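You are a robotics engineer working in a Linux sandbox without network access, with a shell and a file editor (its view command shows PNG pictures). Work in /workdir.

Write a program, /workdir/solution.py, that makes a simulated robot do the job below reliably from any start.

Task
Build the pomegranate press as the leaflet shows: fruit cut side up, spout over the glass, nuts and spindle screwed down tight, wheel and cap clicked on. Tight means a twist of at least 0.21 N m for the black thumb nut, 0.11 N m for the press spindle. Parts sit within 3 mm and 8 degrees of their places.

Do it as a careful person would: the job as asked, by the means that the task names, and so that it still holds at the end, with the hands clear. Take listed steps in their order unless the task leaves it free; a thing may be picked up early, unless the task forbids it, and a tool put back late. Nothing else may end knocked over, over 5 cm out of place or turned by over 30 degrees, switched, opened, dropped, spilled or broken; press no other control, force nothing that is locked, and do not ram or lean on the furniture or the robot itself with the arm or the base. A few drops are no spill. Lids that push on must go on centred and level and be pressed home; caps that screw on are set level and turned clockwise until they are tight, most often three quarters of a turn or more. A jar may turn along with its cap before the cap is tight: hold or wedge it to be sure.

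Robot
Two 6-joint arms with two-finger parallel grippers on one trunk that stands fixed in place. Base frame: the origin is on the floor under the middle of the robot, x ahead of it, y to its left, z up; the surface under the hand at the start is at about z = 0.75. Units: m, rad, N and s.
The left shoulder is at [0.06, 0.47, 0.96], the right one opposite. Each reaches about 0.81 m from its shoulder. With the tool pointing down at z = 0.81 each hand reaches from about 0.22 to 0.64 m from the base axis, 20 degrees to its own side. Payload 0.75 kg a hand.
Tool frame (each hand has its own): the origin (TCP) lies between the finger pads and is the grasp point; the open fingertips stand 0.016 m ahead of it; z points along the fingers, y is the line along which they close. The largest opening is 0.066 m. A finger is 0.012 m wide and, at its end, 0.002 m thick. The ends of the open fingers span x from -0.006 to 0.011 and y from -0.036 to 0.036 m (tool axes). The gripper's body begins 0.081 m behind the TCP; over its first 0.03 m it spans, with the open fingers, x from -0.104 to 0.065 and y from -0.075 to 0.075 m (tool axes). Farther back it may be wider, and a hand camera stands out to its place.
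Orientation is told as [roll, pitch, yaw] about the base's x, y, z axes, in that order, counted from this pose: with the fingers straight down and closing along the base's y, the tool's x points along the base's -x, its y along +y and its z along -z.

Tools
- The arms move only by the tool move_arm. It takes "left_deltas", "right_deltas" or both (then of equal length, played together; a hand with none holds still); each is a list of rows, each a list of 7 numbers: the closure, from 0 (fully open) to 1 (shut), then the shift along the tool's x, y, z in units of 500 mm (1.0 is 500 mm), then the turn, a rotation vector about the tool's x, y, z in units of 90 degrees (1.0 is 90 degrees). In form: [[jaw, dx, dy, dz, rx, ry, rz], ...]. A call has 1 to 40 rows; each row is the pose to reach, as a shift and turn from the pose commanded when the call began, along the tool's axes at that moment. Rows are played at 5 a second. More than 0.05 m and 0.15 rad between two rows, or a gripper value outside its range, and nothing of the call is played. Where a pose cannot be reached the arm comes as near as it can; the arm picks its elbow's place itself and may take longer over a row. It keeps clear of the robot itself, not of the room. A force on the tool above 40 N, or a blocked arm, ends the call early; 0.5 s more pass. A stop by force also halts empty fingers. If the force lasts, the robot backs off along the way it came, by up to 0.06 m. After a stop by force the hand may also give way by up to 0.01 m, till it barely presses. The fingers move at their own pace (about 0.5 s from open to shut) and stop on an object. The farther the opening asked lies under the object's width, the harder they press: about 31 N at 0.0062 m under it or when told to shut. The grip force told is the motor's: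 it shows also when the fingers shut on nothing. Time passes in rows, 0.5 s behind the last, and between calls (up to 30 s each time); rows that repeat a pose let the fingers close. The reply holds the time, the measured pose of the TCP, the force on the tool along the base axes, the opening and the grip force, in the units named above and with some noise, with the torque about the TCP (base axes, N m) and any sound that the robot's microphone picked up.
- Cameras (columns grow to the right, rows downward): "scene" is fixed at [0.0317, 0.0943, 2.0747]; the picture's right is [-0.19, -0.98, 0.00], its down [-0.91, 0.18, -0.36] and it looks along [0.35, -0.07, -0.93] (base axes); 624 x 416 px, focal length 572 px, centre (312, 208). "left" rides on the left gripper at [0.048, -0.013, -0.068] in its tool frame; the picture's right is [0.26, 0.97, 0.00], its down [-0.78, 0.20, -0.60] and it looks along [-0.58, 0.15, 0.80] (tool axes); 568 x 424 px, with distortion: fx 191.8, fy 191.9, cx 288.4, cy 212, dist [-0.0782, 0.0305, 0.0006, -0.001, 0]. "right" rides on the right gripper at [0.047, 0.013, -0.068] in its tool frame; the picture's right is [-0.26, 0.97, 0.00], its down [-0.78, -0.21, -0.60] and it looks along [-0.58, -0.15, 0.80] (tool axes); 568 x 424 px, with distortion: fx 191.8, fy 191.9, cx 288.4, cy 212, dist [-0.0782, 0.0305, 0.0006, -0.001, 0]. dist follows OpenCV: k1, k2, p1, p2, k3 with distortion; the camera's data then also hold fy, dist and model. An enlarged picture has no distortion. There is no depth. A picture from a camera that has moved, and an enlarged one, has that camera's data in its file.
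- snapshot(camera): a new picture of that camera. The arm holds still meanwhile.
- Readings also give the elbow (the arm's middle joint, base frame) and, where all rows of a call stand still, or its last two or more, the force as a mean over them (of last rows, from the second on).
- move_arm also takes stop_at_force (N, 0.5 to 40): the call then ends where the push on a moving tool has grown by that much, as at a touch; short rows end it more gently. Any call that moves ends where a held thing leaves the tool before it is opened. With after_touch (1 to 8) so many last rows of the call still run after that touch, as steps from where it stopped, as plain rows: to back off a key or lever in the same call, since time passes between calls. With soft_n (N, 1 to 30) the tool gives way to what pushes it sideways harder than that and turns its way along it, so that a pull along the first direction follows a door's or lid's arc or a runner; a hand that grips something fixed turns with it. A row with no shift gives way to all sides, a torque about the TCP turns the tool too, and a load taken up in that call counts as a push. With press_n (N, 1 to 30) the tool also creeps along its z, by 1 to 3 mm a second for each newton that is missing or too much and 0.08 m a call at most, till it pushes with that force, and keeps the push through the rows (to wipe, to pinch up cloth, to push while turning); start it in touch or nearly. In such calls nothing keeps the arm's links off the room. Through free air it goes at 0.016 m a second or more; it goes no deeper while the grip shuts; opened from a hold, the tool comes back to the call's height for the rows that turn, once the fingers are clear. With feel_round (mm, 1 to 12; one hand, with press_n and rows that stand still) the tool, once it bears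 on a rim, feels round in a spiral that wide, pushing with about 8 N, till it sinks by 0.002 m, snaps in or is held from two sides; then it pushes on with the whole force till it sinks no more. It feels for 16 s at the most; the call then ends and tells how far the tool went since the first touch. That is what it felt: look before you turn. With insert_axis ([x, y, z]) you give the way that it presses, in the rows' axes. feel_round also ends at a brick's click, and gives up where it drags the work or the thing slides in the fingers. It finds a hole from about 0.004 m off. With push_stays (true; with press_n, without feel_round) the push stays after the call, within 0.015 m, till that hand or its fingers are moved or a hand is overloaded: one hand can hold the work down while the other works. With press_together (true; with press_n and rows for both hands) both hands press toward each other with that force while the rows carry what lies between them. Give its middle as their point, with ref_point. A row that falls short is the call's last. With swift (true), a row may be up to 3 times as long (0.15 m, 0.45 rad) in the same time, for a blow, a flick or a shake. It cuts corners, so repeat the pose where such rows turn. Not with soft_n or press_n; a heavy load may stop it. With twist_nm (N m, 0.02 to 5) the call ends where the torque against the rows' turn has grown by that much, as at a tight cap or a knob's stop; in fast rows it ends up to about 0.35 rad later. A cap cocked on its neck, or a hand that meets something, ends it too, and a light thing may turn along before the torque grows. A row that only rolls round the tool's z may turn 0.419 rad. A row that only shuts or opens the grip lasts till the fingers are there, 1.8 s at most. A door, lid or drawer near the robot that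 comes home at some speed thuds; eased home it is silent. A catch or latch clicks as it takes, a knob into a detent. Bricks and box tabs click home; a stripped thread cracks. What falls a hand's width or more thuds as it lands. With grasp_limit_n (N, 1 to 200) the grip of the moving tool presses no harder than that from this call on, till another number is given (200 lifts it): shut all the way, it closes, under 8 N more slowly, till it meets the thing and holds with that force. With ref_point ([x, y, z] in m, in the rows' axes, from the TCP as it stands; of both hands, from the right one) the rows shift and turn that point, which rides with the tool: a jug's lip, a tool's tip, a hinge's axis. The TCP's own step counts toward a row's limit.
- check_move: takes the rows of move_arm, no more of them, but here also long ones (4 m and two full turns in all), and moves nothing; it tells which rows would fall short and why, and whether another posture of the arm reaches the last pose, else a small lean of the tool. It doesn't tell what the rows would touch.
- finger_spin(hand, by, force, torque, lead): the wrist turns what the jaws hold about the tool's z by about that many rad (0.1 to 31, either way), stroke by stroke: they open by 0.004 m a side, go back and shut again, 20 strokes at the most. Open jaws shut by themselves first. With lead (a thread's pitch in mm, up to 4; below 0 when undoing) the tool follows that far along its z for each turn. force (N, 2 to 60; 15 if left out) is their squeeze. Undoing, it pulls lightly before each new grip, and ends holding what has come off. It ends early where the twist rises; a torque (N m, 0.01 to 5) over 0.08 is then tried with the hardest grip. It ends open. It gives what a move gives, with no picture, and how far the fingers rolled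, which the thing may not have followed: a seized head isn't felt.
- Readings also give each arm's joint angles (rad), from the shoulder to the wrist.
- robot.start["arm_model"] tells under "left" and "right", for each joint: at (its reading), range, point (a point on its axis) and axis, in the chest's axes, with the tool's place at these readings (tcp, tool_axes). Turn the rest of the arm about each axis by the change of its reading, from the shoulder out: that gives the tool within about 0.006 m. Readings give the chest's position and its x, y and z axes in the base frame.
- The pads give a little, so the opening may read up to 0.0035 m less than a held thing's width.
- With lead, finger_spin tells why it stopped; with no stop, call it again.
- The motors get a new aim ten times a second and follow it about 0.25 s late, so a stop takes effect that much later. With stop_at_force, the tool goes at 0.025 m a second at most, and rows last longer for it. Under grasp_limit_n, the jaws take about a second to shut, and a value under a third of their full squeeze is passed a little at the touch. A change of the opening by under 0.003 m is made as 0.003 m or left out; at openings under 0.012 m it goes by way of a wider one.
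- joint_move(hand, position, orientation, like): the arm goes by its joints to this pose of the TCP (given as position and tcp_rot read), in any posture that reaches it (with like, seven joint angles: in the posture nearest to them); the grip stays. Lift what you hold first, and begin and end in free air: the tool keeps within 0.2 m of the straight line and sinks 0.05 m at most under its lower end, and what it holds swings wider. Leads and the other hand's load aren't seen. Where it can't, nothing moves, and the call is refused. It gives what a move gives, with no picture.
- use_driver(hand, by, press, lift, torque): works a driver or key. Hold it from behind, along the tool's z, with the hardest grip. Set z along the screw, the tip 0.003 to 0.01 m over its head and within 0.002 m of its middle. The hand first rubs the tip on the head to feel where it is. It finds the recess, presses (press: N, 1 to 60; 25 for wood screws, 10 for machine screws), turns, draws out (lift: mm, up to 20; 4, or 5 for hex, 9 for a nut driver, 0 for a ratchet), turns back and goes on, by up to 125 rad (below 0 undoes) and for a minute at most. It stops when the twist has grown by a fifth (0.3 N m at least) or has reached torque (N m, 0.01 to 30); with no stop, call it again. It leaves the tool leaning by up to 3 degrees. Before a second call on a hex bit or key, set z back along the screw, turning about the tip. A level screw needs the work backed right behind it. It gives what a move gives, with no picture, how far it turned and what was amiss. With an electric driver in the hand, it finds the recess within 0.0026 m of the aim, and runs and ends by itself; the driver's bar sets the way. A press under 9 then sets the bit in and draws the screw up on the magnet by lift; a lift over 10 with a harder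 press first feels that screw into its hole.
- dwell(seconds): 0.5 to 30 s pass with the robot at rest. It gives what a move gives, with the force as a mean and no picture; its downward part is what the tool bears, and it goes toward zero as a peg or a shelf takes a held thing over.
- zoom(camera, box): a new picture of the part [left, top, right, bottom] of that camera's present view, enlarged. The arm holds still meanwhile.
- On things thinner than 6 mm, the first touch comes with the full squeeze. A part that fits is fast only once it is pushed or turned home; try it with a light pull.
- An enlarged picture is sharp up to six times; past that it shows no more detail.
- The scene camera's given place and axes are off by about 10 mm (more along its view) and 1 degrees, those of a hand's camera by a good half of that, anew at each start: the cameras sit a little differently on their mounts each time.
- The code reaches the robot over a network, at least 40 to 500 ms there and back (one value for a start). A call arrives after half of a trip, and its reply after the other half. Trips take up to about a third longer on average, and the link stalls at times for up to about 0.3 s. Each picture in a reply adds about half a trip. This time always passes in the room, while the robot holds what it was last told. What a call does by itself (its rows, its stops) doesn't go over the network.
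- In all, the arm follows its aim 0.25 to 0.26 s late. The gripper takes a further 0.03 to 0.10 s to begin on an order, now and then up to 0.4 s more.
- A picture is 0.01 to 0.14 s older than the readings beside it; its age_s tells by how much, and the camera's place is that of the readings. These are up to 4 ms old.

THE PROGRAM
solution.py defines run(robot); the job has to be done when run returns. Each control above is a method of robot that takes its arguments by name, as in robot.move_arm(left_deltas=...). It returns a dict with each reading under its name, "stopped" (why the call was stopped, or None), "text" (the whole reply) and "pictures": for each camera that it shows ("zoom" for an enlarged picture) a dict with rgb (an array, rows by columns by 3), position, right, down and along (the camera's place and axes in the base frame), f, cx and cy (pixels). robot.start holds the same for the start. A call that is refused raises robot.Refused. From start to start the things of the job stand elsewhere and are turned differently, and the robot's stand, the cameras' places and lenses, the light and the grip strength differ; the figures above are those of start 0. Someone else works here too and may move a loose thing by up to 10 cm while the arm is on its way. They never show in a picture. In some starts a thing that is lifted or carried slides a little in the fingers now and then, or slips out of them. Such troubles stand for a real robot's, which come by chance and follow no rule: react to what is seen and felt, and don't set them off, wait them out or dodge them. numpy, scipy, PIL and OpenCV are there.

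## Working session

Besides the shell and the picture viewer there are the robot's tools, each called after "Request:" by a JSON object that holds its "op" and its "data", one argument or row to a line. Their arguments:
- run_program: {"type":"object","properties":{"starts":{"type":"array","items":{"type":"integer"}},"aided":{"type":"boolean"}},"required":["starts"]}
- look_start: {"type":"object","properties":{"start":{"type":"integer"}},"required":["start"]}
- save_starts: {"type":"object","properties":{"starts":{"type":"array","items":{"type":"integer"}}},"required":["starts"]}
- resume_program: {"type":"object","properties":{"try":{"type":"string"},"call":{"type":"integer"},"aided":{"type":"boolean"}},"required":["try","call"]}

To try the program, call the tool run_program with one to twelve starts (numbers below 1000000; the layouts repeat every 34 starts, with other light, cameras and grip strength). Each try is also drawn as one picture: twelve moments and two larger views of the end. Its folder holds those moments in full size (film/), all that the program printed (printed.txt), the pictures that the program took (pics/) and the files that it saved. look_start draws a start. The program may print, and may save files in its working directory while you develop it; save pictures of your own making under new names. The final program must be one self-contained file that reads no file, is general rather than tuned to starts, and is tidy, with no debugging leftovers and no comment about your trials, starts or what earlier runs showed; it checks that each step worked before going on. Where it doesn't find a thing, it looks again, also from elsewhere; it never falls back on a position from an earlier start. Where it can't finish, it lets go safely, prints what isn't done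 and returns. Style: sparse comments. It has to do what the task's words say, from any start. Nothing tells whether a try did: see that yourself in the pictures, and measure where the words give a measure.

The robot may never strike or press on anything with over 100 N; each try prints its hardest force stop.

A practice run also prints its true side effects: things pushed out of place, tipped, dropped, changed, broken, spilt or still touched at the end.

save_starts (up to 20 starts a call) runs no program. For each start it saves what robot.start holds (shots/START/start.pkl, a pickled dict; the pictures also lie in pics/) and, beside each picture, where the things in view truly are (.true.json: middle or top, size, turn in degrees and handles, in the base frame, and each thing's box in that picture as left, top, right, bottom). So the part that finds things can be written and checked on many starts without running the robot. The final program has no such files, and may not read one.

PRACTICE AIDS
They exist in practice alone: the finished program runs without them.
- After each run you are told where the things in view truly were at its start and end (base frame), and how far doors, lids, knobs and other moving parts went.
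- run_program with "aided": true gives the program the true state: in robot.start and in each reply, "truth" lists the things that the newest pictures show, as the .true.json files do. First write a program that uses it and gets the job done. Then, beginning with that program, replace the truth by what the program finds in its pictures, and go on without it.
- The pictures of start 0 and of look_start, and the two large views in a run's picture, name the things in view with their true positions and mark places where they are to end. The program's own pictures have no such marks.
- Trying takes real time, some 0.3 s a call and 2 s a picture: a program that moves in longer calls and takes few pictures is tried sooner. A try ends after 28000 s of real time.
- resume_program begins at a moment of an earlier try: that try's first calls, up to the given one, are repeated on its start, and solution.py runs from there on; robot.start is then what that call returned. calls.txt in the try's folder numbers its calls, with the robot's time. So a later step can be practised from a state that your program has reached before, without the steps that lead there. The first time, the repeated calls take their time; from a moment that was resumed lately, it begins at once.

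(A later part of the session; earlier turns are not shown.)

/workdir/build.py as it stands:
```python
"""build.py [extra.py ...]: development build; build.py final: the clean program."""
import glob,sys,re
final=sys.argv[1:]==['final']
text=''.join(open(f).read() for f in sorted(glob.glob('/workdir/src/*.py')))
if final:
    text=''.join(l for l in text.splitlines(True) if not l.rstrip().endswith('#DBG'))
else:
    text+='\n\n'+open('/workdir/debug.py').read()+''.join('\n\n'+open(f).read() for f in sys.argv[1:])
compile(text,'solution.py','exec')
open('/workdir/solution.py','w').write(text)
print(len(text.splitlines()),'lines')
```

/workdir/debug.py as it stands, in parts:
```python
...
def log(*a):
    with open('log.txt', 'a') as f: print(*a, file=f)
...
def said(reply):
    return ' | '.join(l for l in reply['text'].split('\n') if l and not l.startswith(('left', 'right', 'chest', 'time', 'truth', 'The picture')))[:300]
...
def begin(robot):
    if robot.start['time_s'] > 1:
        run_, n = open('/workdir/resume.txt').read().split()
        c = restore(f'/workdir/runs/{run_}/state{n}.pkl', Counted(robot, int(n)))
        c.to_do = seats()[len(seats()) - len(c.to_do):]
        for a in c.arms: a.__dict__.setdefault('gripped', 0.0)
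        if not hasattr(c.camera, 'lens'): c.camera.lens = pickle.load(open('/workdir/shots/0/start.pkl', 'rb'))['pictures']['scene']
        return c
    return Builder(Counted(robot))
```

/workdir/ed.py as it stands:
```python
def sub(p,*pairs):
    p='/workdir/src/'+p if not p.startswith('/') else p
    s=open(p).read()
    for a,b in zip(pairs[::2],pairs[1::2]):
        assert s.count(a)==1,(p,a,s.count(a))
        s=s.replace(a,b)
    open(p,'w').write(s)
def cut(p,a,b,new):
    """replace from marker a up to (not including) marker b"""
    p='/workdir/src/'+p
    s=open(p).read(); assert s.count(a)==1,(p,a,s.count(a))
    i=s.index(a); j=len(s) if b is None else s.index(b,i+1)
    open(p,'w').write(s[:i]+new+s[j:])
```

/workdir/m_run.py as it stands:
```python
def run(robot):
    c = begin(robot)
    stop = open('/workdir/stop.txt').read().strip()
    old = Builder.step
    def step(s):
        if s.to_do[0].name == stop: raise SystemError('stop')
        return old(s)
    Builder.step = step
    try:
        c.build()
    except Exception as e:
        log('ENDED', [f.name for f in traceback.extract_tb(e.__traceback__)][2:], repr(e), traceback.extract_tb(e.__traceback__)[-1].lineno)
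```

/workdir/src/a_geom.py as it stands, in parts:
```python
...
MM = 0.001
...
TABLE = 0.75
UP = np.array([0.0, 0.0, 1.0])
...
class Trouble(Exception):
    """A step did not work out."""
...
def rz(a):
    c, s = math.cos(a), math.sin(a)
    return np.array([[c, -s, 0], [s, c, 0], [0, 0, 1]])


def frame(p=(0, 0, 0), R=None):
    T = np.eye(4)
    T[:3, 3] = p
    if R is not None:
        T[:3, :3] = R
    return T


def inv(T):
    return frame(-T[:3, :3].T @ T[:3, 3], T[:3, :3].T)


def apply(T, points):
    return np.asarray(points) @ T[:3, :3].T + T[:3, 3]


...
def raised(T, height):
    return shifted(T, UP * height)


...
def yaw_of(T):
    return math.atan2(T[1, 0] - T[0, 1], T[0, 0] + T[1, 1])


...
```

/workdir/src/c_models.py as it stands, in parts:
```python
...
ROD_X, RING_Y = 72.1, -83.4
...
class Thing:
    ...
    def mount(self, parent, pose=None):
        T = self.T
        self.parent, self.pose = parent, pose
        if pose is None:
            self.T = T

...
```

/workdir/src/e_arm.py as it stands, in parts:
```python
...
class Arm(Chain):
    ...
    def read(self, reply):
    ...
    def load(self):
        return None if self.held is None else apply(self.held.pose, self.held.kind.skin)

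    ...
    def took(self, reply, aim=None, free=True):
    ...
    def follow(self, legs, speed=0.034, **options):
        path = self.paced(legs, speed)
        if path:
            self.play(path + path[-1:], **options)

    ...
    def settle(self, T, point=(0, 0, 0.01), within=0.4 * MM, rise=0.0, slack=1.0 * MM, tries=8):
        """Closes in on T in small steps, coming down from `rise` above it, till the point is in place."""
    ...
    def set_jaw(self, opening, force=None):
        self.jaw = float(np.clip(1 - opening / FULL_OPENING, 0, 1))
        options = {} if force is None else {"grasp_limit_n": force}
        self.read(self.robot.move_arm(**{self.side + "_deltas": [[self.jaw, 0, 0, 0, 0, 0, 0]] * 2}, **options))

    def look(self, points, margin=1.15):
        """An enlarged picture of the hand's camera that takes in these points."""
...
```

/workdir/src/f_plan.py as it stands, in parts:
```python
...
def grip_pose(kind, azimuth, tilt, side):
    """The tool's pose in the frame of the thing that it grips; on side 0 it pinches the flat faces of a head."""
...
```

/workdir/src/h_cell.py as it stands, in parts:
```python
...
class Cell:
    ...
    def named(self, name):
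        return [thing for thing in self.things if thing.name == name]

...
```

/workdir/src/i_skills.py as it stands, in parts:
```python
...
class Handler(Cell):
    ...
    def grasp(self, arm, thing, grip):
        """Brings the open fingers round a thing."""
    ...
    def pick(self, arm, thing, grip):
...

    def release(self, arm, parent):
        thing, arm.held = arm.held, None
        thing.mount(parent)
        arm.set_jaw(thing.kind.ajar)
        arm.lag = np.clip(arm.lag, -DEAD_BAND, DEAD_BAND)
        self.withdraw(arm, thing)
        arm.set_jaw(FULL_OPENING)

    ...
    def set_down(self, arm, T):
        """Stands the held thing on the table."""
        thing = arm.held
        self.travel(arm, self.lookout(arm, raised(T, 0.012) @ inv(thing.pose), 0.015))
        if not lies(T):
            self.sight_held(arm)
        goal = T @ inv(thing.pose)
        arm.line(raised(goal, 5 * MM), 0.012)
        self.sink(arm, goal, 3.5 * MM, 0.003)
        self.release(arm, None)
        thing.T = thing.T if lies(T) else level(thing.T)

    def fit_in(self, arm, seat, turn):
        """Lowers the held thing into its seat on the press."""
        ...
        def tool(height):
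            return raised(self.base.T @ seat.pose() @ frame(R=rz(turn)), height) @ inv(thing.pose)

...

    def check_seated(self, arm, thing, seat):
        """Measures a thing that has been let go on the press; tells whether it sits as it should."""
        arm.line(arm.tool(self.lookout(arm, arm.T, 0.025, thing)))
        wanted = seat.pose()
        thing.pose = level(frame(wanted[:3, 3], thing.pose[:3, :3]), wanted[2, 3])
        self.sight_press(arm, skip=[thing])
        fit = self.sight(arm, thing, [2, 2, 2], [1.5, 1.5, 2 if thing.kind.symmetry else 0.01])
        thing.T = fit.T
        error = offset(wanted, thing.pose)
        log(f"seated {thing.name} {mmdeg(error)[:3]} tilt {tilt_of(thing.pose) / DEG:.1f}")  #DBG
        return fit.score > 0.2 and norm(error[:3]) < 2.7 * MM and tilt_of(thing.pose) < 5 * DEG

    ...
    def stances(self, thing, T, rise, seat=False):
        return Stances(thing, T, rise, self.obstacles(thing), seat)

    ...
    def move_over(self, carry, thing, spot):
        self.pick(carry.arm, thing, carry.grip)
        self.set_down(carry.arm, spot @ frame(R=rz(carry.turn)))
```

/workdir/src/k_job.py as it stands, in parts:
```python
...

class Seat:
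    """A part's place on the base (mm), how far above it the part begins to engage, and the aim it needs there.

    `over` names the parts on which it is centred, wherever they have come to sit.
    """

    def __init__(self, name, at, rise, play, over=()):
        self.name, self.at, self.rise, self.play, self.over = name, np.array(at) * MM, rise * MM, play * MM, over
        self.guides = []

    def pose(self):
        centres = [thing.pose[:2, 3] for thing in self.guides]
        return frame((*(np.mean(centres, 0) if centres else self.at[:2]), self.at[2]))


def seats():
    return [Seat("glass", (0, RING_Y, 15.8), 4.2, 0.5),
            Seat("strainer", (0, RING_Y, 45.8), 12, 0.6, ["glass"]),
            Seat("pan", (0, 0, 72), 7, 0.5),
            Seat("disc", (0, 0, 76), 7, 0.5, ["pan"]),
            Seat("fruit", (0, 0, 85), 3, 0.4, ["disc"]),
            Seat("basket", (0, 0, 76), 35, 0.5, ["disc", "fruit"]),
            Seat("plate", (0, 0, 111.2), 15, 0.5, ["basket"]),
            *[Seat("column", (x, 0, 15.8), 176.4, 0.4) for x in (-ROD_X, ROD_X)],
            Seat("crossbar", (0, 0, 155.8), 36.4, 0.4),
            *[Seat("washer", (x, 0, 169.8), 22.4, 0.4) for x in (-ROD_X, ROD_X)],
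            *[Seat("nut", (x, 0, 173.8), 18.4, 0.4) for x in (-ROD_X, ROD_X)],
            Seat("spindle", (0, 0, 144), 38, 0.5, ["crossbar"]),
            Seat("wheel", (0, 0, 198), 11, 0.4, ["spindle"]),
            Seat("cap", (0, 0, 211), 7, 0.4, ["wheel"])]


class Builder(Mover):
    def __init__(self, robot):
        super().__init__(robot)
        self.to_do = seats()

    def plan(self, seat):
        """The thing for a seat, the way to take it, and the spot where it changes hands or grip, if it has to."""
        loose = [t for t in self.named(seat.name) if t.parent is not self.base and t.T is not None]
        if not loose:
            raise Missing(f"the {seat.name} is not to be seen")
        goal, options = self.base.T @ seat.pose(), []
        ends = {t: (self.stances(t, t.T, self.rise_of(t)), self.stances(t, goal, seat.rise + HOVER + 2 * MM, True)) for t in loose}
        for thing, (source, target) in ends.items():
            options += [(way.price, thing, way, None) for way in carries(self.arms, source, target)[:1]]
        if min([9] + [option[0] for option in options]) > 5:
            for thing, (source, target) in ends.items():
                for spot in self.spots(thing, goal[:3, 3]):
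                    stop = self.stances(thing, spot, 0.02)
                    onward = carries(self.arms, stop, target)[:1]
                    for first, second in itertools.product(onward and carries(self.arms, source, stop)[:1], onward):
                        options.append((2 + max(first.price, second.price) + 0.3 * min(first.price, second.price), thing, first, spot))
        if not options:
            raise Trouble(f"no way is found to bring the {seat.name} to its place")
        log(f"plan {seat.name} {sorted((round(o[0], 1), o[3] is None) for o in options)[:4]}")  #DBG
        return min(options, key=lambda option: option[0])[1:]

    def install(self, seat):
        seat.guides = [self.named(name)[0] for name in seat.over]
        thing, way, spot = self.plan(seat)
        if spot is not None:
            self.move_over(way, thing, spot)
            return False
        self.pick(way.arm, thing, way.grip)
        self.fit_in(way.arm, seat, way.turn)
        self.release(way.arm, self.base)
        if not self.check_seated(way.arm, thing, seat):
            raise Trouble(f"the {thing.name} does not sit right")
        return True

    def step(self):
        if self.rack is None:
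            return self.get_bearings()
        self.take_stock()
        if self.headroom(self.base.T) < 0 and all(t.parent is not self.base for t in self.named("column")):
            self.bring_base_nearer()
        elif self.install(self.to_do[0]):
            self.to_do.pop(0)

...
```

```bash
cd /workdir; ls runs/024_start0; tail -30 runs/024_start0/log.txt | cut -c1-260; python - <<'E'
import json
t=json.load(open('/workdir/shots/0/pics/000_scene.true.json')) if __import__('os').path.exists('/workdir/shots/0/pics/000_scene.true.json') else None
import glob
print(glob.glob('/workdir/shots/0/**',recursive=True))
if t:
    for x in (t if isinstance(t,list) else t.get('things',t)): print(str(x)[:330])
E
```

```text
calls.txt
film
film.png
log.txt
moves.pkl
pics
printed.txt
solution.py
state730.pkl
spin -2.8 8 30 21 fingers rolled: 7.994 | strokes: 3 [365.7 -96.1 945.9] 0.0471 2.54 [0.15, -0.13, -0.02]
after [('humb nut', [0.369, -0.093, 0.935], 157.0, 0)]
    right [365.7 -96.1 945.9] w 44.1 F [-4.  -6.  -1.5] 
    right [366.  -96.1 946.1] w 44.1 F [-3.9 -4.1 -1.6] 
    right [365.6 -96.3 946. ] w 44.1 F [-2.7 -4.7 -2.2] 
    right [365.9 -96.  946.2] w 44.1 F [-1.5 -0.9 -0.9] 
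    right [366.5 -96.7 945.9] w 30.4 F [2.4 0.9 1.3] 
    right [365.7 -96.3 945.3] w 30.4 F [ 1.  -1.2 -0.2] 
own 5  [365.7 -96.3 945.3] 0.0304 2.68 [-0.04, 0.13, -0.03]
after [('humb nut', [0.369, -0.093, 0.934], -150.0, 0)]
    right [365.5 -96.  945.1] w 44.5 F [1.3 3.  0.4] 
    right [365.4 -95.8 945.8] w 44.5 F [ 0.3 -0.4 -0.8] 
    right [365.3 -95.4 944. ] w 44.5 F [0.  1.9 0.6] 
    right [366.1 -95.9 945.9] w 44.5 F [3.3 2.8 0.5] 
    right [366.7 -96.6 946.1] w 30.8 F [ 3.9  5.3 -0.1] 
    right [365.9 -95.4 945.4] w 30.4 F [ 1.1  1.7 -1.7] 
own 5  [365.9 -95.4 945.4] 0.0304 2.69 [-0.04, -0.04, 0.04]
after [('humb nut', [0.369, -0.093, 0.933], -93.0, 0)]
    right [366.  -95.9 945.4] w 44.5 F [-0.2 -0.3 -3.4] 
    right [366.7 -95.2 947.8] w 44.5 F [ 0.3  1.4 -2.1] 
    right [366.4 -95.4 946.9] w 44.5 F [2.5 4.  1. ] 
    right [366.6 -97.  944.9] w 44.5 F [3.1 4.8 2. ] 
    right [366.7 -96.5 944.8] w 31.2 F [2.8 2.6 0.3] 
    right [366.  -96.8 944. ] w 30.4 F [-1.8 -3.4  0.3] stopped in row 14 (right hand): the torque grew by the amount asked; the commanded pose is now the measured one
own 4 stopped in row 14 (right hand): the torque grew by the amount asked; the commanded pose is now the measured one [366.  -96.8 944. ] 0.0304 0.84 [0.16, -0.15, -0.17]
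after [('humb nut', [0.369, -0.093, 0.932], 77.0, 0)]
    right [366.  -96.8 944. ] w 44.5 F [-0.9 -0.1 -0.8] 
    right [366.4 -96.4 943.8] w 44.5 F [-1.2 -1.9 -1.3] 
    right [365.1 -97.1 943.8] w 44.5 F [3.3 4.9 2. ] 
=== checkpoint 730 cpu 1 next nut
['/workdir/shots/0/', '/workdir/shots/0/start.pkl', '/workdir/shots/0/pics', '/workdir/shots/0/pics/000_scene.png', '/workdir/shots/0/pics/000_left.json', '/workdir/shots/0/pics/000_left.png', '/workdir/shots/0/pics/000_scene.json', '/workdir/shots/0/pics/000_scene.true.json', '/workdir/shots/0/pics/000_right.true.json', '/workdir/shots/0/pics/000_right.png', '/workdir/shots/0/pics/000_left.true.json', '/workdir/shots/0/pics/000_right.json']
{'name': 'red press base', 'centre': [0.505, 0.005, 0.846], 'size': [0.19, 0.169, 0.192], 'yaw': -95.0, 'tilt': 0, 'foot_top_z': [0.75, 0.942], 'box': [276, 176, 360, 253]}
{'name': 'small juice glass', 'centre': [0.382, 0.265, 0.771], 'size': [0.041, 0.041, 0.042], 'yaw': 33.0, 'tilt': 0, 'foot_top_z': [0.75, 0.792], 'box': [207, 279, 225, 297]}
{'name': 'small steel strainer', 'centre': [0.345, -0.037, 0.761], 'size': [0.049, 0.049, 0.022], 'yaw': 24.0, 'tilt': 0, 'foot_top_z': [0.75, 0.772], 'box': [337, 271, 359, 292]}
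{'name': 'steel juice pan', 'centre': [0.503, 0.194, 0.76], 'size': [0.092, 0.126, 0.02], 'yaw': -165.0, 'tilt': 0, 'foot_top_z': [0.75, 0.77], 'box': [215, 215, 266, 253]}
{'name': 'white drain disc', 'centre': [0.73, 0.274, 0.754], 'size': [0.058, 0.058, 0.009], 'yaw': 107.0, 'tilt': 0, 'foot_top_z': [0.75, 0.759], 'box': [186, 150, 210, 172]}
{'name': 'pomegranate half', 'centre': [0.371, 0.162, 0.763], 'size': [0.056, 0.056, 0.027], 'yaw': 133.0, 'tilt': 0, 'foot_top_z': [0.75, 0.777], 'box': [258, 280, 274, 298]}
{'name': 'perforated press basket', 'centre': [0.358, 0.353, 0.775], 'size': [0.068, 0.068, 0.05], 'yaw': -76.0, 'tilt': 0, 'foot_top_z': [0.75, 0.8], 'box': [162, 289, 197, 320]}
{'name': 'black press plate', 'centre': [0.496, 0.364, 0.765], 'size': [0.058, 0.058, 0.03], 'yaw': 66.0, 'tilt': 0, 'foot_top_z': [0.75, 0.78], 'box': [159, 241, 184, 265]}
{'name': 'red crossbar', 'centre': [0.399, -0.231, 0.763], 'size': [0.176, 0.028, 0.026], 'yaw': -78.0, 'tilt': 0, 'foot_top_z': [0.75, 0.776], 'box': [387, 227, 458, 266]}
{'name': 'press column', 'centre': [0.527, -0.154, 0.83], 'size': [0.019, 0.019, 0.14], 'yaw': -89.0, 'tilt': 0, 'foot_top_z': [0.76, 0.9], 'box': [375, 176, 389, 206]}
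{'name': 'brass washer', 'centre': [0.474, -0.17, 0.77], 'size': [0.024, 0.024, 0.004], 'yaw': -89.0, 'tilt': 0, 'foot_top_z': [0.768, 0.772], 'box': [386, 215, 396, 225]}
{'name': 'press column', 'centre': [0.528, -0.209, 0.83], 'size': [0.019, 0.019, 0.14], 'yaw': -89.0, 'tilt': 0, 'foot_top_z': [0.76, 0.9], 'box': [397, 171, 413, 202]}
{'name': 'brass washer', 'centre': [0.475, -0.23, 0.77], 'size': [0.024, 0.024, 0.004], 'yaw': -89.0, 'tilt': 0, 'foot_top_z': [0.768, 0.772], 'box': [410, 210, 420, 220]}
{'name': 'black thumb nut', 'centre': [0.609, -0.141, 0.758], 'size': [0.032, 0.032, 0.016], 'yaw': -152.0, 'tilt': 0, 'foot_top_z': [0.75, 0.766], 'box': [360, 168, 373, 181]}
{'name': 'black thumb nut', 'centre': [0.312, -0.152, 0.758], 'size': [0.032, 0.032, 0.016], 'yaw': 76.0, 'tilt': 0, 'foot_top_z': [0.75, 0.766], 'box': [392, 280, 406, 294]}
{'name': 'press spindle', 'centre': [0.618, -0.278, 0.762], 'size': [0.026, 0.026, 0.065], 'yaw': 153.0, 'tilt': 79, 'foot_top_z': [0.743, 0.78], 'box': [414, 149, 426, 174]}
```

```bash
cd /workdir; cat > m_exp.py <<'E'
def show(c, tag):
    T = c.robot.truth or []
    T = T['things'] if isinstance(T, dict) else T
    log(tag, [{k: v for k, v in x.items() if k not in ('size', 'box', 'foot_top_z')} for x in T if any(k in x['name'] for k in WATCH) and x['centre'][2] > 0.8])
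WATCH = ['nut', 'base']
def run(robot):
    c = begin(robot)
    try:
        arm = c.arms[1]
        def peek(tag):
            arm.look(apply(arm.T, [(-.05, -.05, .01), (.05, .05, .01)])); show(c, tag)
        q = arm.q.copy(); q[5] = -1.0
        arm.follow([list(np.linspace(arm.q, q, 20))])
        peek('before')
        for twist in (0.15, 0.22, 0.3, 0.3, 0.4):
            arm.set_jaw(0, 200); t = arm.reply['time_s']; q0 = arm.q[5]; t0 = arm.reply['right_torque']
            r = c.robot.move_arm(right_deltas=[[1, 0, 0, 0, 0, 0, a / (math.pi / 2)] for a in np.linspace(0, 0.8, 31)[1:]], twist_nm=twist); arm.took(r)
            log('own', twist, round(r['time_s'] - t), said(r), arm.T[:3, 3] * 1e3, arm.opening, (arm.q[5] - q0).round(3), t0, r['right_torque'])
            r = c.robot.dwell(seconds=0.5); arm.took(r); log('dwell', r['right_torque'], (arm.q[5] - q0).round(3))
            peek('after')
            arm.set_jaw(0.044)
            peek('open')
        r = c.robot.finger_spin(hand=arm.side, by=1.0, force=15, torque=0.3, lead=1.25); arm.took(r)
        log('spin', said(r), arm.T[:3, 3] * 1e3, arm.opening, arm.q[5].round(2), r['right_torque'])
        peek('spin')
    except Exception:
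        log(traceback.format_exc()[-800:])
E
python build.py m_exp.py; echo "024_start0 730" > resume.txt
```

```text
2181 lines
```

Request:
{"op": "resume_program", "data": {
  "try": "024_start0",
  "call": 730,
  "aided": true
}}

```text
start 0: the program ran to its end; ended at 1248 s after 39 calls; force stops 0; side effects: none; picture: runs/025_start0/film.png
truly, at the start (base frame, m): red press base middle [0.505, 0.005, 0.846], turned -95.0 degrees; small juice glass middle [0.382, 0.265, 0.771], turned 33.0 degrees; small steel strainer middle [0.345, -0.037, 0.761], turned 24.0 degrees; steel juice pan middle [0.503, 0.194, 0.76], turned -165.0 degrees; white drain disc middle [0.73, 0.274, 0.754], turned 107.0 degrees; pomegranate half middle [0.371, 0.162, 0.763], turned 133.0 degrees; perforated press basket middle [0.358, 0.353, 0.775], turned -76.0 degrees; black press plate middle [0.496, 0.364, 0.765], turned 66.0 degrees; red crossbar middle [0.399, -0.231, 0.763], turned -78.0 degrees; press column middle [0.527, -0.154, 0.83], turned -89.0 degrees; brass washer middle [0.474, -0.17, 0.77], turned -89.0 degrees; press column middle [0.528, -0.209, 0.83], turned -89.0 degrees; brass washer middle [0.475, -0.23, 0.77], turned -89.0 degrees; black thumb nut middle [0.609, -0.141, 0.758], turned -152.0 degrees; black thumb nut middle [0.312, -0.152, 0.758], turned 76.0 degrees; press spindle middle [0.618, -0.278, 0.762], turned 153.0 degrees
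truly, at the end (base frame, m): red press base middle [0.345, -0.02, 0.846], turned -94.0 degrees; small juice glass middle [0.29, -0.018, 0.787], turned 74.0 degrees; small steel strainer middle [0.291, -0.017, 0.806], turned 18.0 degrees; steel juice pan middle [0.356, -0.022, 0.832], turned -91.0 degrees; white drain disc middle [0.374, -0.022, 0.83], turned 26.0 degrees; pomegranate half middle [0.373, -0.022, 0.848], turned 137.0 degrees; perforated press basket middle [0.373, -0.022, 0.851], turned -75.0 degrees; black press plate middle [0.374, -0.023, 0.877], turned 78.0 degrees; red crossbar middle [0.373, -0.022, 0.919], turned -94.0 degrees; press column middle [0.368, -0.094, 0.836], turned -94.0 degrees; brass washer middle [0.369, -0.094, 0.922], turned -94.0 degrees; press column middle [0.378, 0.05, 0.836], turned -132.0 degrees; brass washer middle [0.378, 0.05, 0.922], turned -116.0 degrees; black thumb nut middle [0.609, -0.141, 0.758], turned -152.0 degrees; black thumb nut middle [0.368, -0.094, 0.932], turned 70.0 degrees; press spindle middle [0.618, -0.278, 0.762], turned 153.0 degrees
```

```bash
cd /workdir; grep -v '^    [lr]' runs/025_start0/log.txt | cut -c1-330; cat runs/025_start0/printed.txt | tail -5
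```

```text
before [{'name': 'red press base', 'centre': [0.345, -0.02, 0.846], 'yaw': -93.0, 'tilt': 0}, {'name': 'black thumb nut', 'centre': [0.369, -0.093, 0.932], 'yaw': 77.0, 'tilt': 0}]
own 0.15 1 stopped in row 3 (right hand): the torque grew by the amount asked; the commanded pose is now the measured one [365.3 -97.5 943.7] 0.0308 0.023 [0.23, -0.28, 0.03] [0.16, -0.19, -0.19]
dwell [0.11, -0.19, -0.16] 0.022
after [{'name': 'red press base', 'centre': [0.345, -0.02, 0.846], 'yaw': -94.0, 'tilt': 0}, {'name': 'black thumb nut', 'centre': [0.369, -0.094, 0.932], 'yaw': 76.0, 'tilt': 0}]
open [{'name': 'red press base', 'centre': [0.345, -0.02, 0.846], 'yaw': -94.0, 'tilt': 0}, {'name': 'black thumb nut', 'centre': [0.369, -0.094, 0.932], 'yaw': 76.0, 'tilt': 0}]
own 0.22 1 stopped in row 4 (right hand): the torque grew by the amount asked; the commanded pose is now the measured one [365.2 -97.6 943.6] 0.0308 0.021 [0.1, -0.26, 0.03] [0.19, -0.4, -0.14]
dwell [0.13, -0.29, -0.15] 0.02
after [{'name': 'red press base', 'centre': [0.345, -0.02, 0.846], 'yaw': -94.0, 'tilt': 0}, {'name': 'black thumb nut', 'centre': [0.368, -0.094, 0.932], 'yaw': 75.0, 'tilt': 0}]
open [{'name': 'red press base', 'centre': [0.345, -0.02, 0.846], 'yaw': -94.0, 'tilt': 0}, {'name': 'black thumb nut', 'centre': [0.368, -0.094, 0.932], 'yaw': 75.0, 'tilt': 0}]
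own 0.3 1 stopped in row 4 (right hand): the torque grew by the amount asked; the commanded pose is now the measured one [365.1 -97.7 943.6] 0.0308 0.032 [0.16, -0.18, -0.01] [0.22, -0.34, -0.1]
dwell [0.21, -0.33, -0.1] 0.031
after [{'name': 'red press base', 'centre': [0.345, -0.02, 0.846], 'yaw': -94.0, 'tilt': 0}, {'name': 'black thumb nut', 'centre': [0.368, -0.094, 0.932], 'yaw': 74.0, 'tilt': 0}]
open [{'name': 'red press base', 'centre': [0.345, -0.02, 0.846], 'yaw': -94.0, 'tilt': 0}, {'name': 'black thumb nut', 'centre': [0.368, -0.094, 0.932], 'yaw': 74.0, 'tilt': 0}]
own 0.3 1 stopped in row 4 (right hand): the torque grew by the amount asked; the commanded pose is now the measured one [365.  -97.8 943.6] 0.0308 0.039 [0.19, -0.18, 0.0] [0.19, -0.45, -0.21]
dwell [0.18, -0.39, -0.22] 0.036
after [{'name': 'red press base', 'centre': [0.345, -0.02, 0.846], 'yaw': -94.0, 'tilt': 0}, {'name': 'black thumb nut', 'centre': [0.368, -0.094, 0.932], 'yaw': 74.0, 'tilt': 0}]
open [{'name': 'red press base', 'centre': [0.345, -0.02, 0.846], 'yaw': -94.0, 'tilt': 0}, {'name': 'black thumb nut', 'centre': [0.368, -0.094, 0.932], 'yaw': 74.0, 'tilt': 0}]
own 0.4 7 stopped in row 17 (right hand): the torque grew by the amount asked; the commanded pose is now the measured one [364.8 -97.5 943.6] 0.03 0.372 [0.13, -0.19, 0.01] [0.2, -0.09, -0.08]
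dwell [0.17, -0.16, -0.06] 0.372
after [{'name': 'red press base', 'centre': [0.345, -0.02, 0.846], 'yaw': -94.0, 'tilt': 0}, {'name': 'black thumb nut', 'centre': [0.368, -0.094, 0.932], 'yaw': 71.0, 'tilt': 0}]
open [{'name': 'red press base', 'centre': [0.345, -0.02, 0.846], 'yaw': -94.0, 'tilt': 0}, {'name': 'black thumb nut', 'centre': [0.368, -0.094, 0.932], 'yaw': 71.0, 'tilt': 0}]
spin fingers rolled: 0.175 | strokes: 2 | stopped: the twist at the wrist rose to the torque asked for [364.2 -99.7 946.6] 0.0467 -0.43 [-0.2, 0.07, 0.03]
spin [{'name': 'red press base', 'centre': [0.345, -0.02, 0.846], 'yaw': -94.0, 'tilt': 0}, {'name': 'black thumb nut', 'centre': [0.368, -0.094, 0.932], 'yaw': 70.0, 'tilt': 0}]
```

```bash
cd /workdir; cat > src/j_screw.py <<'E'


# ---------------------------------------------------------------- screwing and clicking

WRIST_TRAVEL = 2.7


class Thread:
    """How far a screwed part goes down its thread and how far in one turn (mm), and the twist that it gets."""

    def __init__(self, travel, lead, twist):
        self.travel, self.lead, self.twist = travel * MM, lead * MM, twist


class Fastener(Mover):
    """Screws things down and presses them home."""

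    def take_upright(self, thing):
        """Brings an upright hand round a thing that sits on the press, and tells which arm that is."""
        source = self.stances(thing, thing.T, 0.015)
        options = [(price, a, arm) for arm in self.arms for price, a in source.options(arm, 0.0, 1)]
        if not options:
            raise Trouble(f"no hand can stand upright over the {thing.name}")
        _, azimuth, arm = min(options, key=lambda option: option[0])
        self.grasp(arm, thing, (azimuth, 0.0, 1))
        return arm

    def wind_back(self, arm, thing, start):
        """Turns the open hand back to a reading of the wrist, and centres it on the thing again."""
        arm.set_jaw(thing.kind.width + 0.014)
        arm.follow([list(np.linspace(arm.q, np.r_[arm.q[:5], -arm.sign * start], 20))])
        goal = thing.T @ grip_pose(thing.kind, 0, 0, 1)
        goal = goal @ frame(R=rz(yaw_of(inv(goal) @ arm.T)))
        arm.settle(goal, within=0.7 * MM, tries=3)

    def twist(self, arm, thing, angle, step, lead, force, torque):
        """Grips the thing and turns it clockwise till the torque is reached; tells whether it was."""
        arm.set_jaw(0, force)
        if abs(arm.opening - thing.kind.width) > 5 * MM:
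            raise Trouble(f"the fingers did not close on the {thing.name}")
        rows = [[1, 0, 0, a / math.tau * lead / 0.5, 0, 0, a / (math.pi / 2)] for a in np.arange(1, angle / step + 0.5) * step]
        before = arm.q[5]
        arm.took(self.robot.move_arm(**{arm.side + "_deltas": rows}, twist_nm=torque))
        turn = arm.sign * (arm.q[5] - before)
        log(f"  twist {torque} turned {turn:.2f} z {(arm.T[2, 3] - TABLE) * 1e3:.1f} {arm.reply[arm.side + '_torque'][2]} {said(arm.reply)[:70]}")  #DBG
        return "torque" in str(arm.reply["stopped"]), turn

    def screw_down(self, thing, seat):
        """Turns a thing down its thread stroke by stroke, and then tight."""
        thread, bottom = seat.thread, seat.at[2]
        arm, firm = self.take_upright(thing), 0
        for _ in range(int(2 * thread.travel / thread.lead) + 8):
            self.wind_back(arm, thing, 1.0 if firm else WRIST_TRAVEL)
            if firm:
                stopped, turn = self.twist(arm, thing, 0.6, 0.025, 0, 200, thread.twist)
            else:
                stopped, turn = self.twist(arm, thing, 2 * WRIST_TRAVEL, 0.3, thread.lead, 15, 0.1)
            thing.pose[2, 3] = max(bottom, thing.pose[2, 3] - turn / math.tau * thread.lead)
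            firm = firm + 1 if stopped else 0
            if firm == 3:
                break
        self.release(arm, thing)
        if firm < 3 or not self.check_seated(arm, thing, seat.pose()):
            raise Trouble(f"the {thing.name} is not screwed down tight")

    def press_home(self, arm):
        """Pushes the held thing straight down, harder each time, till it clicks."""
        down = [float(v) for v in -UP @ arm.T[:3, :3]]
        for force in (12, 20, 28):
            rows = [[arm.jaw, 0, 0, 0, 0, 0, 0]] * 15
            arm.took(self.robot.move_arm(**{arm.side + "_deltas": rows}, press_n=force, insert_axis=down))
            log(f"  press {force} z {(arm.held.T[2, 3] - TABLE) * 1e3:.1f} {arm.force} {said(arm.reply)}")  #DBG
            if "click" in arm.reply["text"]:
                return True
        return False
E
git mv 2>/dev/null; mv src/j_drag.py src/j1_drag.py; mv src/j_screw.py src/j2_screw.py
python - <<'E'
exec(open('/workdir/ed.py').read())
sub('i_skills.py',
'''    def release(self, arm, parent):
        thing, arm.held = arm.held, None
        thing.mount(parent)
        arm.set_jaw(thing.kind.ajar)''','''    def put(self, arm, parent):
        thing, arm.held = arm.held, None
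        thing.mount(parent)
        self.release(arm, thing)

    def release(self, arm, thing):
        arm.set_jaw(thing.kind.ajar)''',
'self.release(arm, None)','self.put(arm, None)',
'return raised(self.base.T @ seat.pose() @ frame(R=rz(turn)), height) @ inv(thing.pose)','return raised(self.base.T @ seat.start() @ frame(R=rz(turn)), height) @ inv(thing.pose)',
'def check_seated(self, arm, thing, seat):','def check_seated(self, arm, thing, wanted):',
'''        wanted = seat.pose()
''','')
cut('k_job.py','class Seat:','class Builder','''class Seat:
    """A part's place on the base (mm), how far above where it is let go it begins to engage, and the aim it needs there.

    `over` names the parts on which it is centred, wherever they have come to sit.
    """

    def __init__(self, name, at, rise, play, over=(), thread=None, click=False):
        self.name, self.at, self.rise, self.play = name, np.array(at) * MM, rise * MM, play * MM
        self.over, self.thread, self.click = over, thread, click
        self.guides, self.thing = [], None

    def pose(self):
        centres = [thing.pose[:2, 3] for thing in self.guides]
        return frame((*(np.mean(centres, 0) if centres else self.at[:2]), self.at[2]))

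    def start(self):
        """Where the part is let go: in its place, or at the start of its thread."""
        return raised(self.pose(), self.thread.travel if self.thread else 0)


def seats():
    return [Seat("glass", (0, RING_Y, 15.8), 4.2, 0.5),
            Seat("strainer", (0, RING_Y, 45.8), 12, 0.6, ["glass"]),
            Seat("pan", (0, 0, 72), 7, 0.5),
            Seat("disc", (0, 0, 76), 7, 0.5, ["pan"]),
            Seat("fruit", (0, 0, 85), 3, 0.4, ["disc"]),
            Seat("basket", (0, 0, 76), 35, 0.5, ["disc", "fruit"]),
            Seat("plate", (0, 0, 111.2), 15, 0.5, ["basket"]),
            *[Seat("column", (x, 0, 15.8), 176.4, 0.4) for x in (-ROD_X, ROD_X)],
            Seat("crossbar", (0, 0, 155.8), 36.4, 0.4),
            *[Seat("washer", (x, 0, 169.8), 22.4, 0.4) for x in (-ROD_X, ROD_X)],
            *[Seat("nut", (x, 0, 173.8), 10.9, 0.4, thread=Thread(7.5, 1.25, 0.3)) for x in (-ROD_X, ROD_X)],
            Seat("spindle", (0, 0, 144), 22, 0.5, ["crossbar"], thread=Thread(16, 4, 0.18)),
            Seat("wheel", (0, 0, 198), 11, 0.4, ["spindle"], click=True),
            Seat("cap", (0, 0, 211), 7, 0.4, ["wheel"], click=True)]


''')
sub('k_job.py','class Builder(Mover)','class Builder(Fastener)','goal, options = self.base.T @ seat.pose(), []','goal, options = self.base.T @ seat.start(), []')
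cut('k_job.py','    def install(self, seat):','    def step(self)','''    def install(self, seat):
        """Does the next piece of work on a seat; tells whether its part is in place for good."""
        seat.guides = [self.named(name)[0] for name in seat.over]
        if seat.thing is not None:
            self.screw_down(seat.thing, seat)
            return True
        thing, way, spot = self.plan(seat)
        if spot is not None:
            self.move_over(way, thing, spot)
            return False
        self.pick(way.arm, thing, way.grip)
        self.fit_in(way.arm, seat, way.turn)
        if seat.click:
            self.press_home(way.arm)
        self.put(way.arm, self.base)
        if not self.check_seated(way.arm, thing, seat.start()):
            raise Trouble(f"the {thing.name} does not sit right")
        seat.thing = thing
        return seat.thread is None

''')
sub('/workdir/debug.py',"c.to_do = seats()[len(seats()) - len(c.to_do):]","""old, c.to_do = c.to_do, seats()[len(seats()) - len(c.to_do):]
        if old: c.to_do[0].thing = getattr(old[0], 'thing', None)""")
E
cat >> debug.py <<'E'
def show(c, tag, *watch):
    T = c.robot.truth or []
    T = T['things'] if isinstance(T, dict) else T
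    log(tag, [(x['name'][-8:], x['centre'], x.get('yaw'), x.get('tilt')) for x in T if any(k in x['name'] for k in watch)])
E
echo spindle > stop.txt; echo "020_start0 630" > resume.txt; python build.py m_run.py
```

```text
2260 lines
```

Request:
{"op": "resume_program", "data": {
  "try": "020_start0",
  "call": 630
}}

```text
start 0: the program ran to its end; ended at 1501 s after 299 calls; force stops 0; side effects: none; picture: runs/026_start0/film.png
truly, at the start (base frame, m): red press base middle [0.505, 0.005, 0.846], turned -95.0 degrees; small juice glass middle [0.382, 0.265, 0.771], turned 33.0 degrees; small steel strainer middle [0.345, -0.037, 0.761], turned 24.0 degrees; steel juice pan middle [0.503, 0.194, 0.76], turned -165.0 degrees; white drain disc middle [0.73, 0.274, 0.754], turned 107.0 degrees; pomegranate half middle [0.371, 0.162, 0.763], turned 133.0 degrees; perforated press basket middle [0.358, 0.353, 0.775], turned -76.0 degrees; black press plate middle [0.496, 0.364, 0.765], turned 66.0 degrees; red crossbar middle [0.399, -0.231, 0.763], turned -78.0 degrees; press column middle [0.527, -0.154, 0.83], turned -89.0 degrees; brass washer middle [0.474, -0.17, 0.77], turned -89.0 degrees; press column middle [0.528, -0.209, 0.83], turned -89.0 degrees; brass washer middle [0.475, -0.23, 0.77], turned -89.0 degrees; black thumb nut middle [0.609, -0.141, 0.758], turned -152.0 degrees; black thumb nut middle [0.312, -0.152, 0.758], turned 76.0 degrees; press spindle middle [0.618, -0.278, 0.762], turned 153.0 degrees
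truly, at the end (base frame, m): red press base middle [0.345, -0.019, 0.846], turned -93.0 degrees; small juice glass middle [0.29, -0.017, 0.787], turned 75.0 degrees; small steel strainer middle [0.291, -0.016, 0.806], turned 19.0 degrees; steel juice pan middle [0.356, -0.02, 0.832], turned -90.0 degrees; white drain disc middle [0.374, -0.02, 0.83], turned 28.0 degrees; pomegranate half middle [0.373, -0.02, 0.848], turned 138.0 degrees; perforated press basket middle [0.373, -0.02, 0.851], turned -74.0 degrees; black press plate middle [0.374, -0.021, 0.877], turned 79.0 degrees; red crossbar middle [0.373, -0.02, 0.919], turned -93.0 degrees; press column middle [0.37, -0.092, 0.836], turned -93.0 degrees; brass washer middle [0.37, -0.092, 0.922], turned -93.0 degrees; press column middle [0.377, 0.052, 0.836], turned -132.0 degrees; brass washer middle [0.377, 0.052, 0.922], turned -115.0 degrees; black thumb nut middle [0.377, 0.052, 0.932], turned -125.0 degrees; black thumb nut middle [0.37, -0.092, 0.932], turned 61.0 degrees; press spindle middle [0.618, -0.278, 0.762], turned 153.0 degrees
```

```bash
cd /workdir; ./L 026_start0 100 | grep -v '^settle'
```

```text
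plan nut [(np.float64(1.0), True), (np.float64(1.1), True)]
pick nut right az 180 tilt -22 1
  sight nut score 0.50 n 233 surprise 0.4 [-0.7 -1.1  0.9 -0.  -0.  -0. ]
  sight nut score 0.54 n 229 surprise 0.5 [ 0.3  0.3  0.1  0.8 -0.1 -0.2]
  sight press score 0.57 n 772 surprise 0.2 [ 0.4  0.2  0.5  0.1 -0.1 -0. ]
  sink [ 1.9  1.1  7.9  0.5 -0.9  0. ]
  sight nut score 0.51 n 229 surprise 6.2 [-1.5 -0.7  0.5 -3.1  6.7 -0.1]
  sight press score 0.56 n 752 surprise 0.2 [-0.1  0.   0.6  0.1 -0.   0. ]
  sink [-1.2 -0.1  0.5 -0.1  0.  -0.1]
  sink [-1.3 -0.2  0.2  0.   0.  -0.4]
  sight press score 0.55 n 767 surprise 0.4 [-0.1 -0.2  0.4  0.1 -0.1  0.1]
  sight nut score 0.59 n 324 surprise 0.1 [-0.3 -0.1  0.7  0.1 -0.   0. ]
seated nut [ 0.1 -0.3  0.7] tilt 0.1
=== checkpoint 687 cpu 7 next nut
  sight nut score 0.65 n 306 surprise 0.2 [-0.4  1.   0.4 -0.3  0.3 -0. ]
  twist 0.1 turned 5.39 z 203.0 0.02 
  twist 0.1 turned 5.39 z 204.3 0.03 
  twist 0.1 turned 5.39 z 202.3 0.05 
  twist 0.1 turned 5.39 z 200.0 0.03 
  twist 0.1 turned 5.39 z 201.6 0.04 
  twist 0.1 turned 5.39 z 202.7 0.05 
  twist 0.1 turned 5.39 z 195.9 0.04 
  twist 0.1 turned 0.11 z 196.1 -0.01 stopped in row 3 (left hand): the torque grew by the amount asked; the
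  twist 0.3 turned 0.37 z 197.0 -0.02 stopped in row 17 (left hand): the torque grew by the amount asked; th
  twist 0.3 turned 0.03 z 196.7 -0.15 stopped in row 4 (left hand): the torque grew by the amount asked; the
  sight press score 0.55 n 1112 surprise 0.6 [-0.6 -0.1  0.7 -0.1  0.2 -0.1]
  sight nut score 0.61 n 391 surprise 0.5 [-0.7 -0.1  1.   0.1 -0.5  0. ]
seated nut [ 0.2 -0.7  1. ] tilt 0.6
=== checkpoint 794 cpu 10 next nut
plan nut [(np.float64(0.8), True)]
pick nut right az 285 tilt -12 1
  sight nut score 0.56 n 246 surprise 0.6 [-1.9 -1.   0.1 -0.2  0.   0. ]
  sight nut score 0.57 n 251 surprise 0.3 [ 0.1 -0.8  0.2 -0.6  0.2 -0.1]
  sight press score 0.59 n 1231 surprise 0.4 [ 0.4  0.3  1.  -0.1 -0.   0.1]
  sink [-0.1 -0.5 -1.  -0.   0.1 -0.1]
  sink [ 0.1 -1.  -0.7  0.   0.  -0.2]
  sight press score 0.57 n 1059 surprise 0.2 [-0.  -0.2  0.9  0.  -0.   0. ]
  sight nut score 0.60 n 344 surprise 0.1 [-0.4 -0.1  0.   0.1 -0.  -0. ]
seated nut [ 0.1 -0.4  0. ] tilt 0.1
=== checkpoint 835 cpu 16 next nut
  sight nut score 0.60 n 287 surprise 0.0 [ 0.3 -0.  -0.1  0.2  0.   0. ]
  twist 0.1 turned 5.39 z 199.7 0.03 
  twist 0.1 turned 5.39 z 198.9 0.04 
  twist 0.1 turned 5.39 z 201.3 0.04 
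  twist 0.1 turned 5.39 z 199.3 0.04 
  twist 0.1 turned 5.39 z 200.2 0.03 
  twist 0.1 turned 5.39 z 196.7 0.04 
  twist 0.1 turned 5.36 z 197.8 -0.1 stopped in row 18 (right hand): the torque grew by the amount asked; t
  twist 0.3 turned 0.22 z 196.1 0.0 stopped in row 12 (right hand): the torque grew by the amount asked; t
  twist 0.3 turned 0.03 z 196.5 -0.12 stopped in row 4 (right hand): the torque grew by the amount asked; th
  sight press score 0.59 n 964 surprise 0.2 [0.2 0.1 0.5 0.  0.1 0.1]
  sight nut score 0.63 n 356 surprise 0.4 [-0.6 -0.5  0.7  0.3 -0.3  0. ]
seated nut [ 0.6 -0.5  0.7] tilt 0.4
=== checkpoint 929 cpu 20 next spindle
ENDED ['step'] SystemError('stop') 2254
```

```bash
cd /workdir; ls -la --time-style=full-iso runs/026_start0 | head -20; ls runs/026_start0/pics | wc -l; head -5 runs/026_start0/calls.txt; tail -3 runs/026_start0/calls.txt; awk '{print $2,$3,$4}' runs/026_start0/calls.txt | head -3; for d in runs/011_* runs/012_*; do echo $d $(stat -c '%w' $d | cut -c12-19) $(stat -c '%y' $d/calls.txt | cut -c12-19) $(wc -l < $d/calls.txt); done
```

```text
total 20844
drwxr-xr-x  5 agent agent    4096 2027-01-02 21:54:31.066421246 +0000 .
drwxr-xr-x 43 agent agent    4096 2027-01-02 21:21:28.550348787 +0000 ..
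-rw-r--r--  1 agent agent   18605 1970-01-01 00:00:00.000000000 +0000 calls.txt
drwxr-xr-x  2 agent agent    4096 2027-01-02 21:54:30.974421243 +0000 film
-rw-r--r--  1 agent agent 1361606 1970-01-01 00:00:00.000000000 +0000 film.png
drwxr-xr-x  2 agent agent    4096 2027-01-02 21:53:48.274419682 +0000 k
-rw-r--r--  1 agent agent   18851 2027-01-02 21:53:48.279905812 +0000 log.txt
-rw-r--r--  1 agent agent   82404 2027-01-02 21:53:46.030419600 +0000 moves.pkl
drwxr-xr-x  2 agent agent    4096 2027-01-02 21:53:48.091474943 +0000 pics
-rw-r--r--  1 agent agent       0 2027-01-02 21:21:28.879142629 +0000 printed.txt
-rw-r--r--  1 agent agent  113809 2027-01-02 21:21:28.554505048 +0000 solution.py
-rw-r--r--  1 agent agent 4926493 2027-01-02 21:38:52.030386925 +0000 state687.pkl
-rw-r--r--  1 agent agent 4926174 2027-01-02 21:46:00.255042788 +0000 state794.pkl
-rw-r--r--  1 agent agent 4926182 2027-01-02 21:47:02.089070653 +0000 state835.pkl
-rw-r--r--  1 agent agent 4925965 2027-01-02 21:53:48.279905812 +0000 state929.pkl
122
1 4.8 s move_arm
2 7.1 s move_arm
3 11.5 s move_arm
4 11.6 s zoom
5 11.7 s zoom
927 1500.0 s zoom
928 1500.5 s zoom
929 1500.6 s zoom
4.8 s move_arm
7.1 s move_arm
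11.5 s move_arm
runs/011_start0 16:08:08 00:00:00 59
runs/012_start1 16:10:57 00:00:00 53
runs/012_start10 16:11:00 00:00:00 48
runs/012_start12 16:11:02 00:00:00 48
runs/012_start13 16:10:18 00:00:00 58
runs/012_start15 16:10:18 00:00:00 56
runs/012_start16 16:10:41 00:00:00 55
runs/012_start17 16:10:41 00:00:00 51
runs/012_start19 16:10:18 00:00:00 58
runs/012_start3 16:10:55 00:00:00 50
runs/012_start5 16:10:33 00:00:00 53
runs/012_start6 16:10:40 00:00:00 58
runs/012_start7 16:10:17 00:00:00 61
```

```bash
cd /workdir; for d in runs/012_*; do echo $d $(stat -c '%w' $d | cut -c12-19) $(stat -c '%y' $d/log.txt | cut -c12-19); done; for d in runs/01[5-9]_* runs/02*; do echo $d $(stat -c '%w' $d | cut -c12-19) first $(ls -tr --time-style=+%T -l $d/k 2>/dev/null| sed -n 2p | awk '{print $6}') $(stat -c '%y' $d/log.txt | cut -c12-19) $(tail -1 $d/calls.txt); done; ls -l --time-style=+%T runs/026_start0/pics | grep png | awk '{print $6,$7}' | tr '\n' ' '; grep -E '^(687|690|700|710|720|730|740|750|760|770|780|790) ' runs/026_start0/calls.txt
```

```text
runs/012_start1 16:10:57 16:12:15
runs/012_start10 16:11:00 16:12:10
runs/012_start12 16:11:02 16:12:15
runs/012_start13 16:10:18 16:11:48
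runs/012_start15 16:10:18 16:11:42
runs/012_start16 16:10:41 16:12:03
runs/012_start17 16:10:41 16:12:01
runs/012_start19 16:10:18 16:11:52
runs/012_start3 16:10:55 16:12:11
runs/012_start5 16:10:33 16:11:50
runs/012_start6 16:10:40 16:12:01
runs/012_start7 16:10:17 16:11:54
runs/015_start0 16:33:40 first 16:35:39 16:36:14 227 363.4 s zoom
runs/016_start0 16:38:55 first 16:39:08 16:42:23 346 554.4 s zoom
runs/017_start0 16:43:57 first 16:46:51 346 554.8 s move_arm
runs/018_start0 16:47:31 first 16:47:41 16:49:04 429 651.2 s move_arm
runs/019_start0 17:09:11 first 17:10:21 17:17:42 634 925.9 s move_arm
runs/020_start0 17:19:54 first 17:24:01 17:26:07 630 923.4 s zoom
runs/021_start0 17:27:19 first 17:29:18 17:31:37 677 1008.0 s zoom
runs/022_start0 17:33:24 first 17:34:06 669 973.6 s move_arm
runs/023_start0 17:35:08 first 17:35:21 17:37:09 677 1021.4 s zoom
runs/024_start0 17:38:57 first 17:46:00 730 1200.0 s move_arm
runs/025_start0 20:52:53 first 21:18:17 769 1248.1 s zoom
runs/026_start0 21:21:28 first 21:37:14 21:53:48 929 1500.6 s zoom
00:00:00 684_zoom.png 00:00:00 687_zoom.png 00:00:00 688_zoom.png 00:00:00 689_zoom.png 00:00:00 690_zoom.png 00:00:00 691_zoom.png 00:00:00 692_zoom.png 00:00:00 693_zoom.png 00:00:00 694_zoom.png 00:00:00 695_zoom.png 00:00:00 698_zoom.png 00:00:00 699_zoom.png 00:00:00 711_zoom.png 00:00:00 712_zoom.png 00:00:00 713_zoom.png 00:00:00 724_zoom.png 00:00:00 725_zoom.png 00:00:00 741_zoom.png 00:00:00 742_zoom.png 00:00:00 746_zoom.png 00:00:00 747_zoom.png 00:00:00 748_zoom.png 00:00:00 749_zoom.png 00:00:00 750_zoom.png 00:00:00 751_zoom.png 00:00:00 752_zoom.png 00:00:00 753_zoom.png 00:00:00 754_zoom.png 00:00:00 758_zoom.png 00:00:00 852_zoom.png 00:00:00 853_zoom.png 00:00:00 856_zoom.png 00:00:00 857_zoom.png 00:00:00 858_zoom.png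 00:00:00 859_zoom.png 00:00:00 860_zoom.png 00:00:00 861_zoom.png 00:00:00 862_zoom.png 00:00:00 863_zoom.png 00:00:00 864_zoom.png 00:00:00 867_zoom.png 00:00:00 868_zoom.png 00:00:00 879_zoom.png 00:00:00 880_zoom.png 00:00:00 881_zoom.png 00:00:00 894_zoom.png 00:00:00 895_zoom.png 00:00:00 898_zoom.png 00:00:00 899_zoom.png 00:00:00 900_zoom.png 00:00:00 901_zoom.png 00:00:00 902_zoom.png 00:00:00 903_zoom.png 00:00:00 904_zoom.png 00:00:00 905_zoom.png 00:00:00 906_zoom.png 00:00:00 909_zoom.png 00:00:00 910_zoom.png 00:00:00 990_zoom.png 00:00:00 991_zoom.png 00:00:00 992_zoom.png 687 992.2 s zoom
690 1003.9 s move_arm
700 1011.4 s move_arm
710 1023.5 s move_arm
720 1051.7 s move_arm
730 1082.3 s move_arm
740 1111.0 s move_arm
750 1136.5 s move_arm
760 1160.4 s move_arm
770 1193.3 s move_arm
780 1214.2 s move_arm
790 1235.6 s move_arm
```

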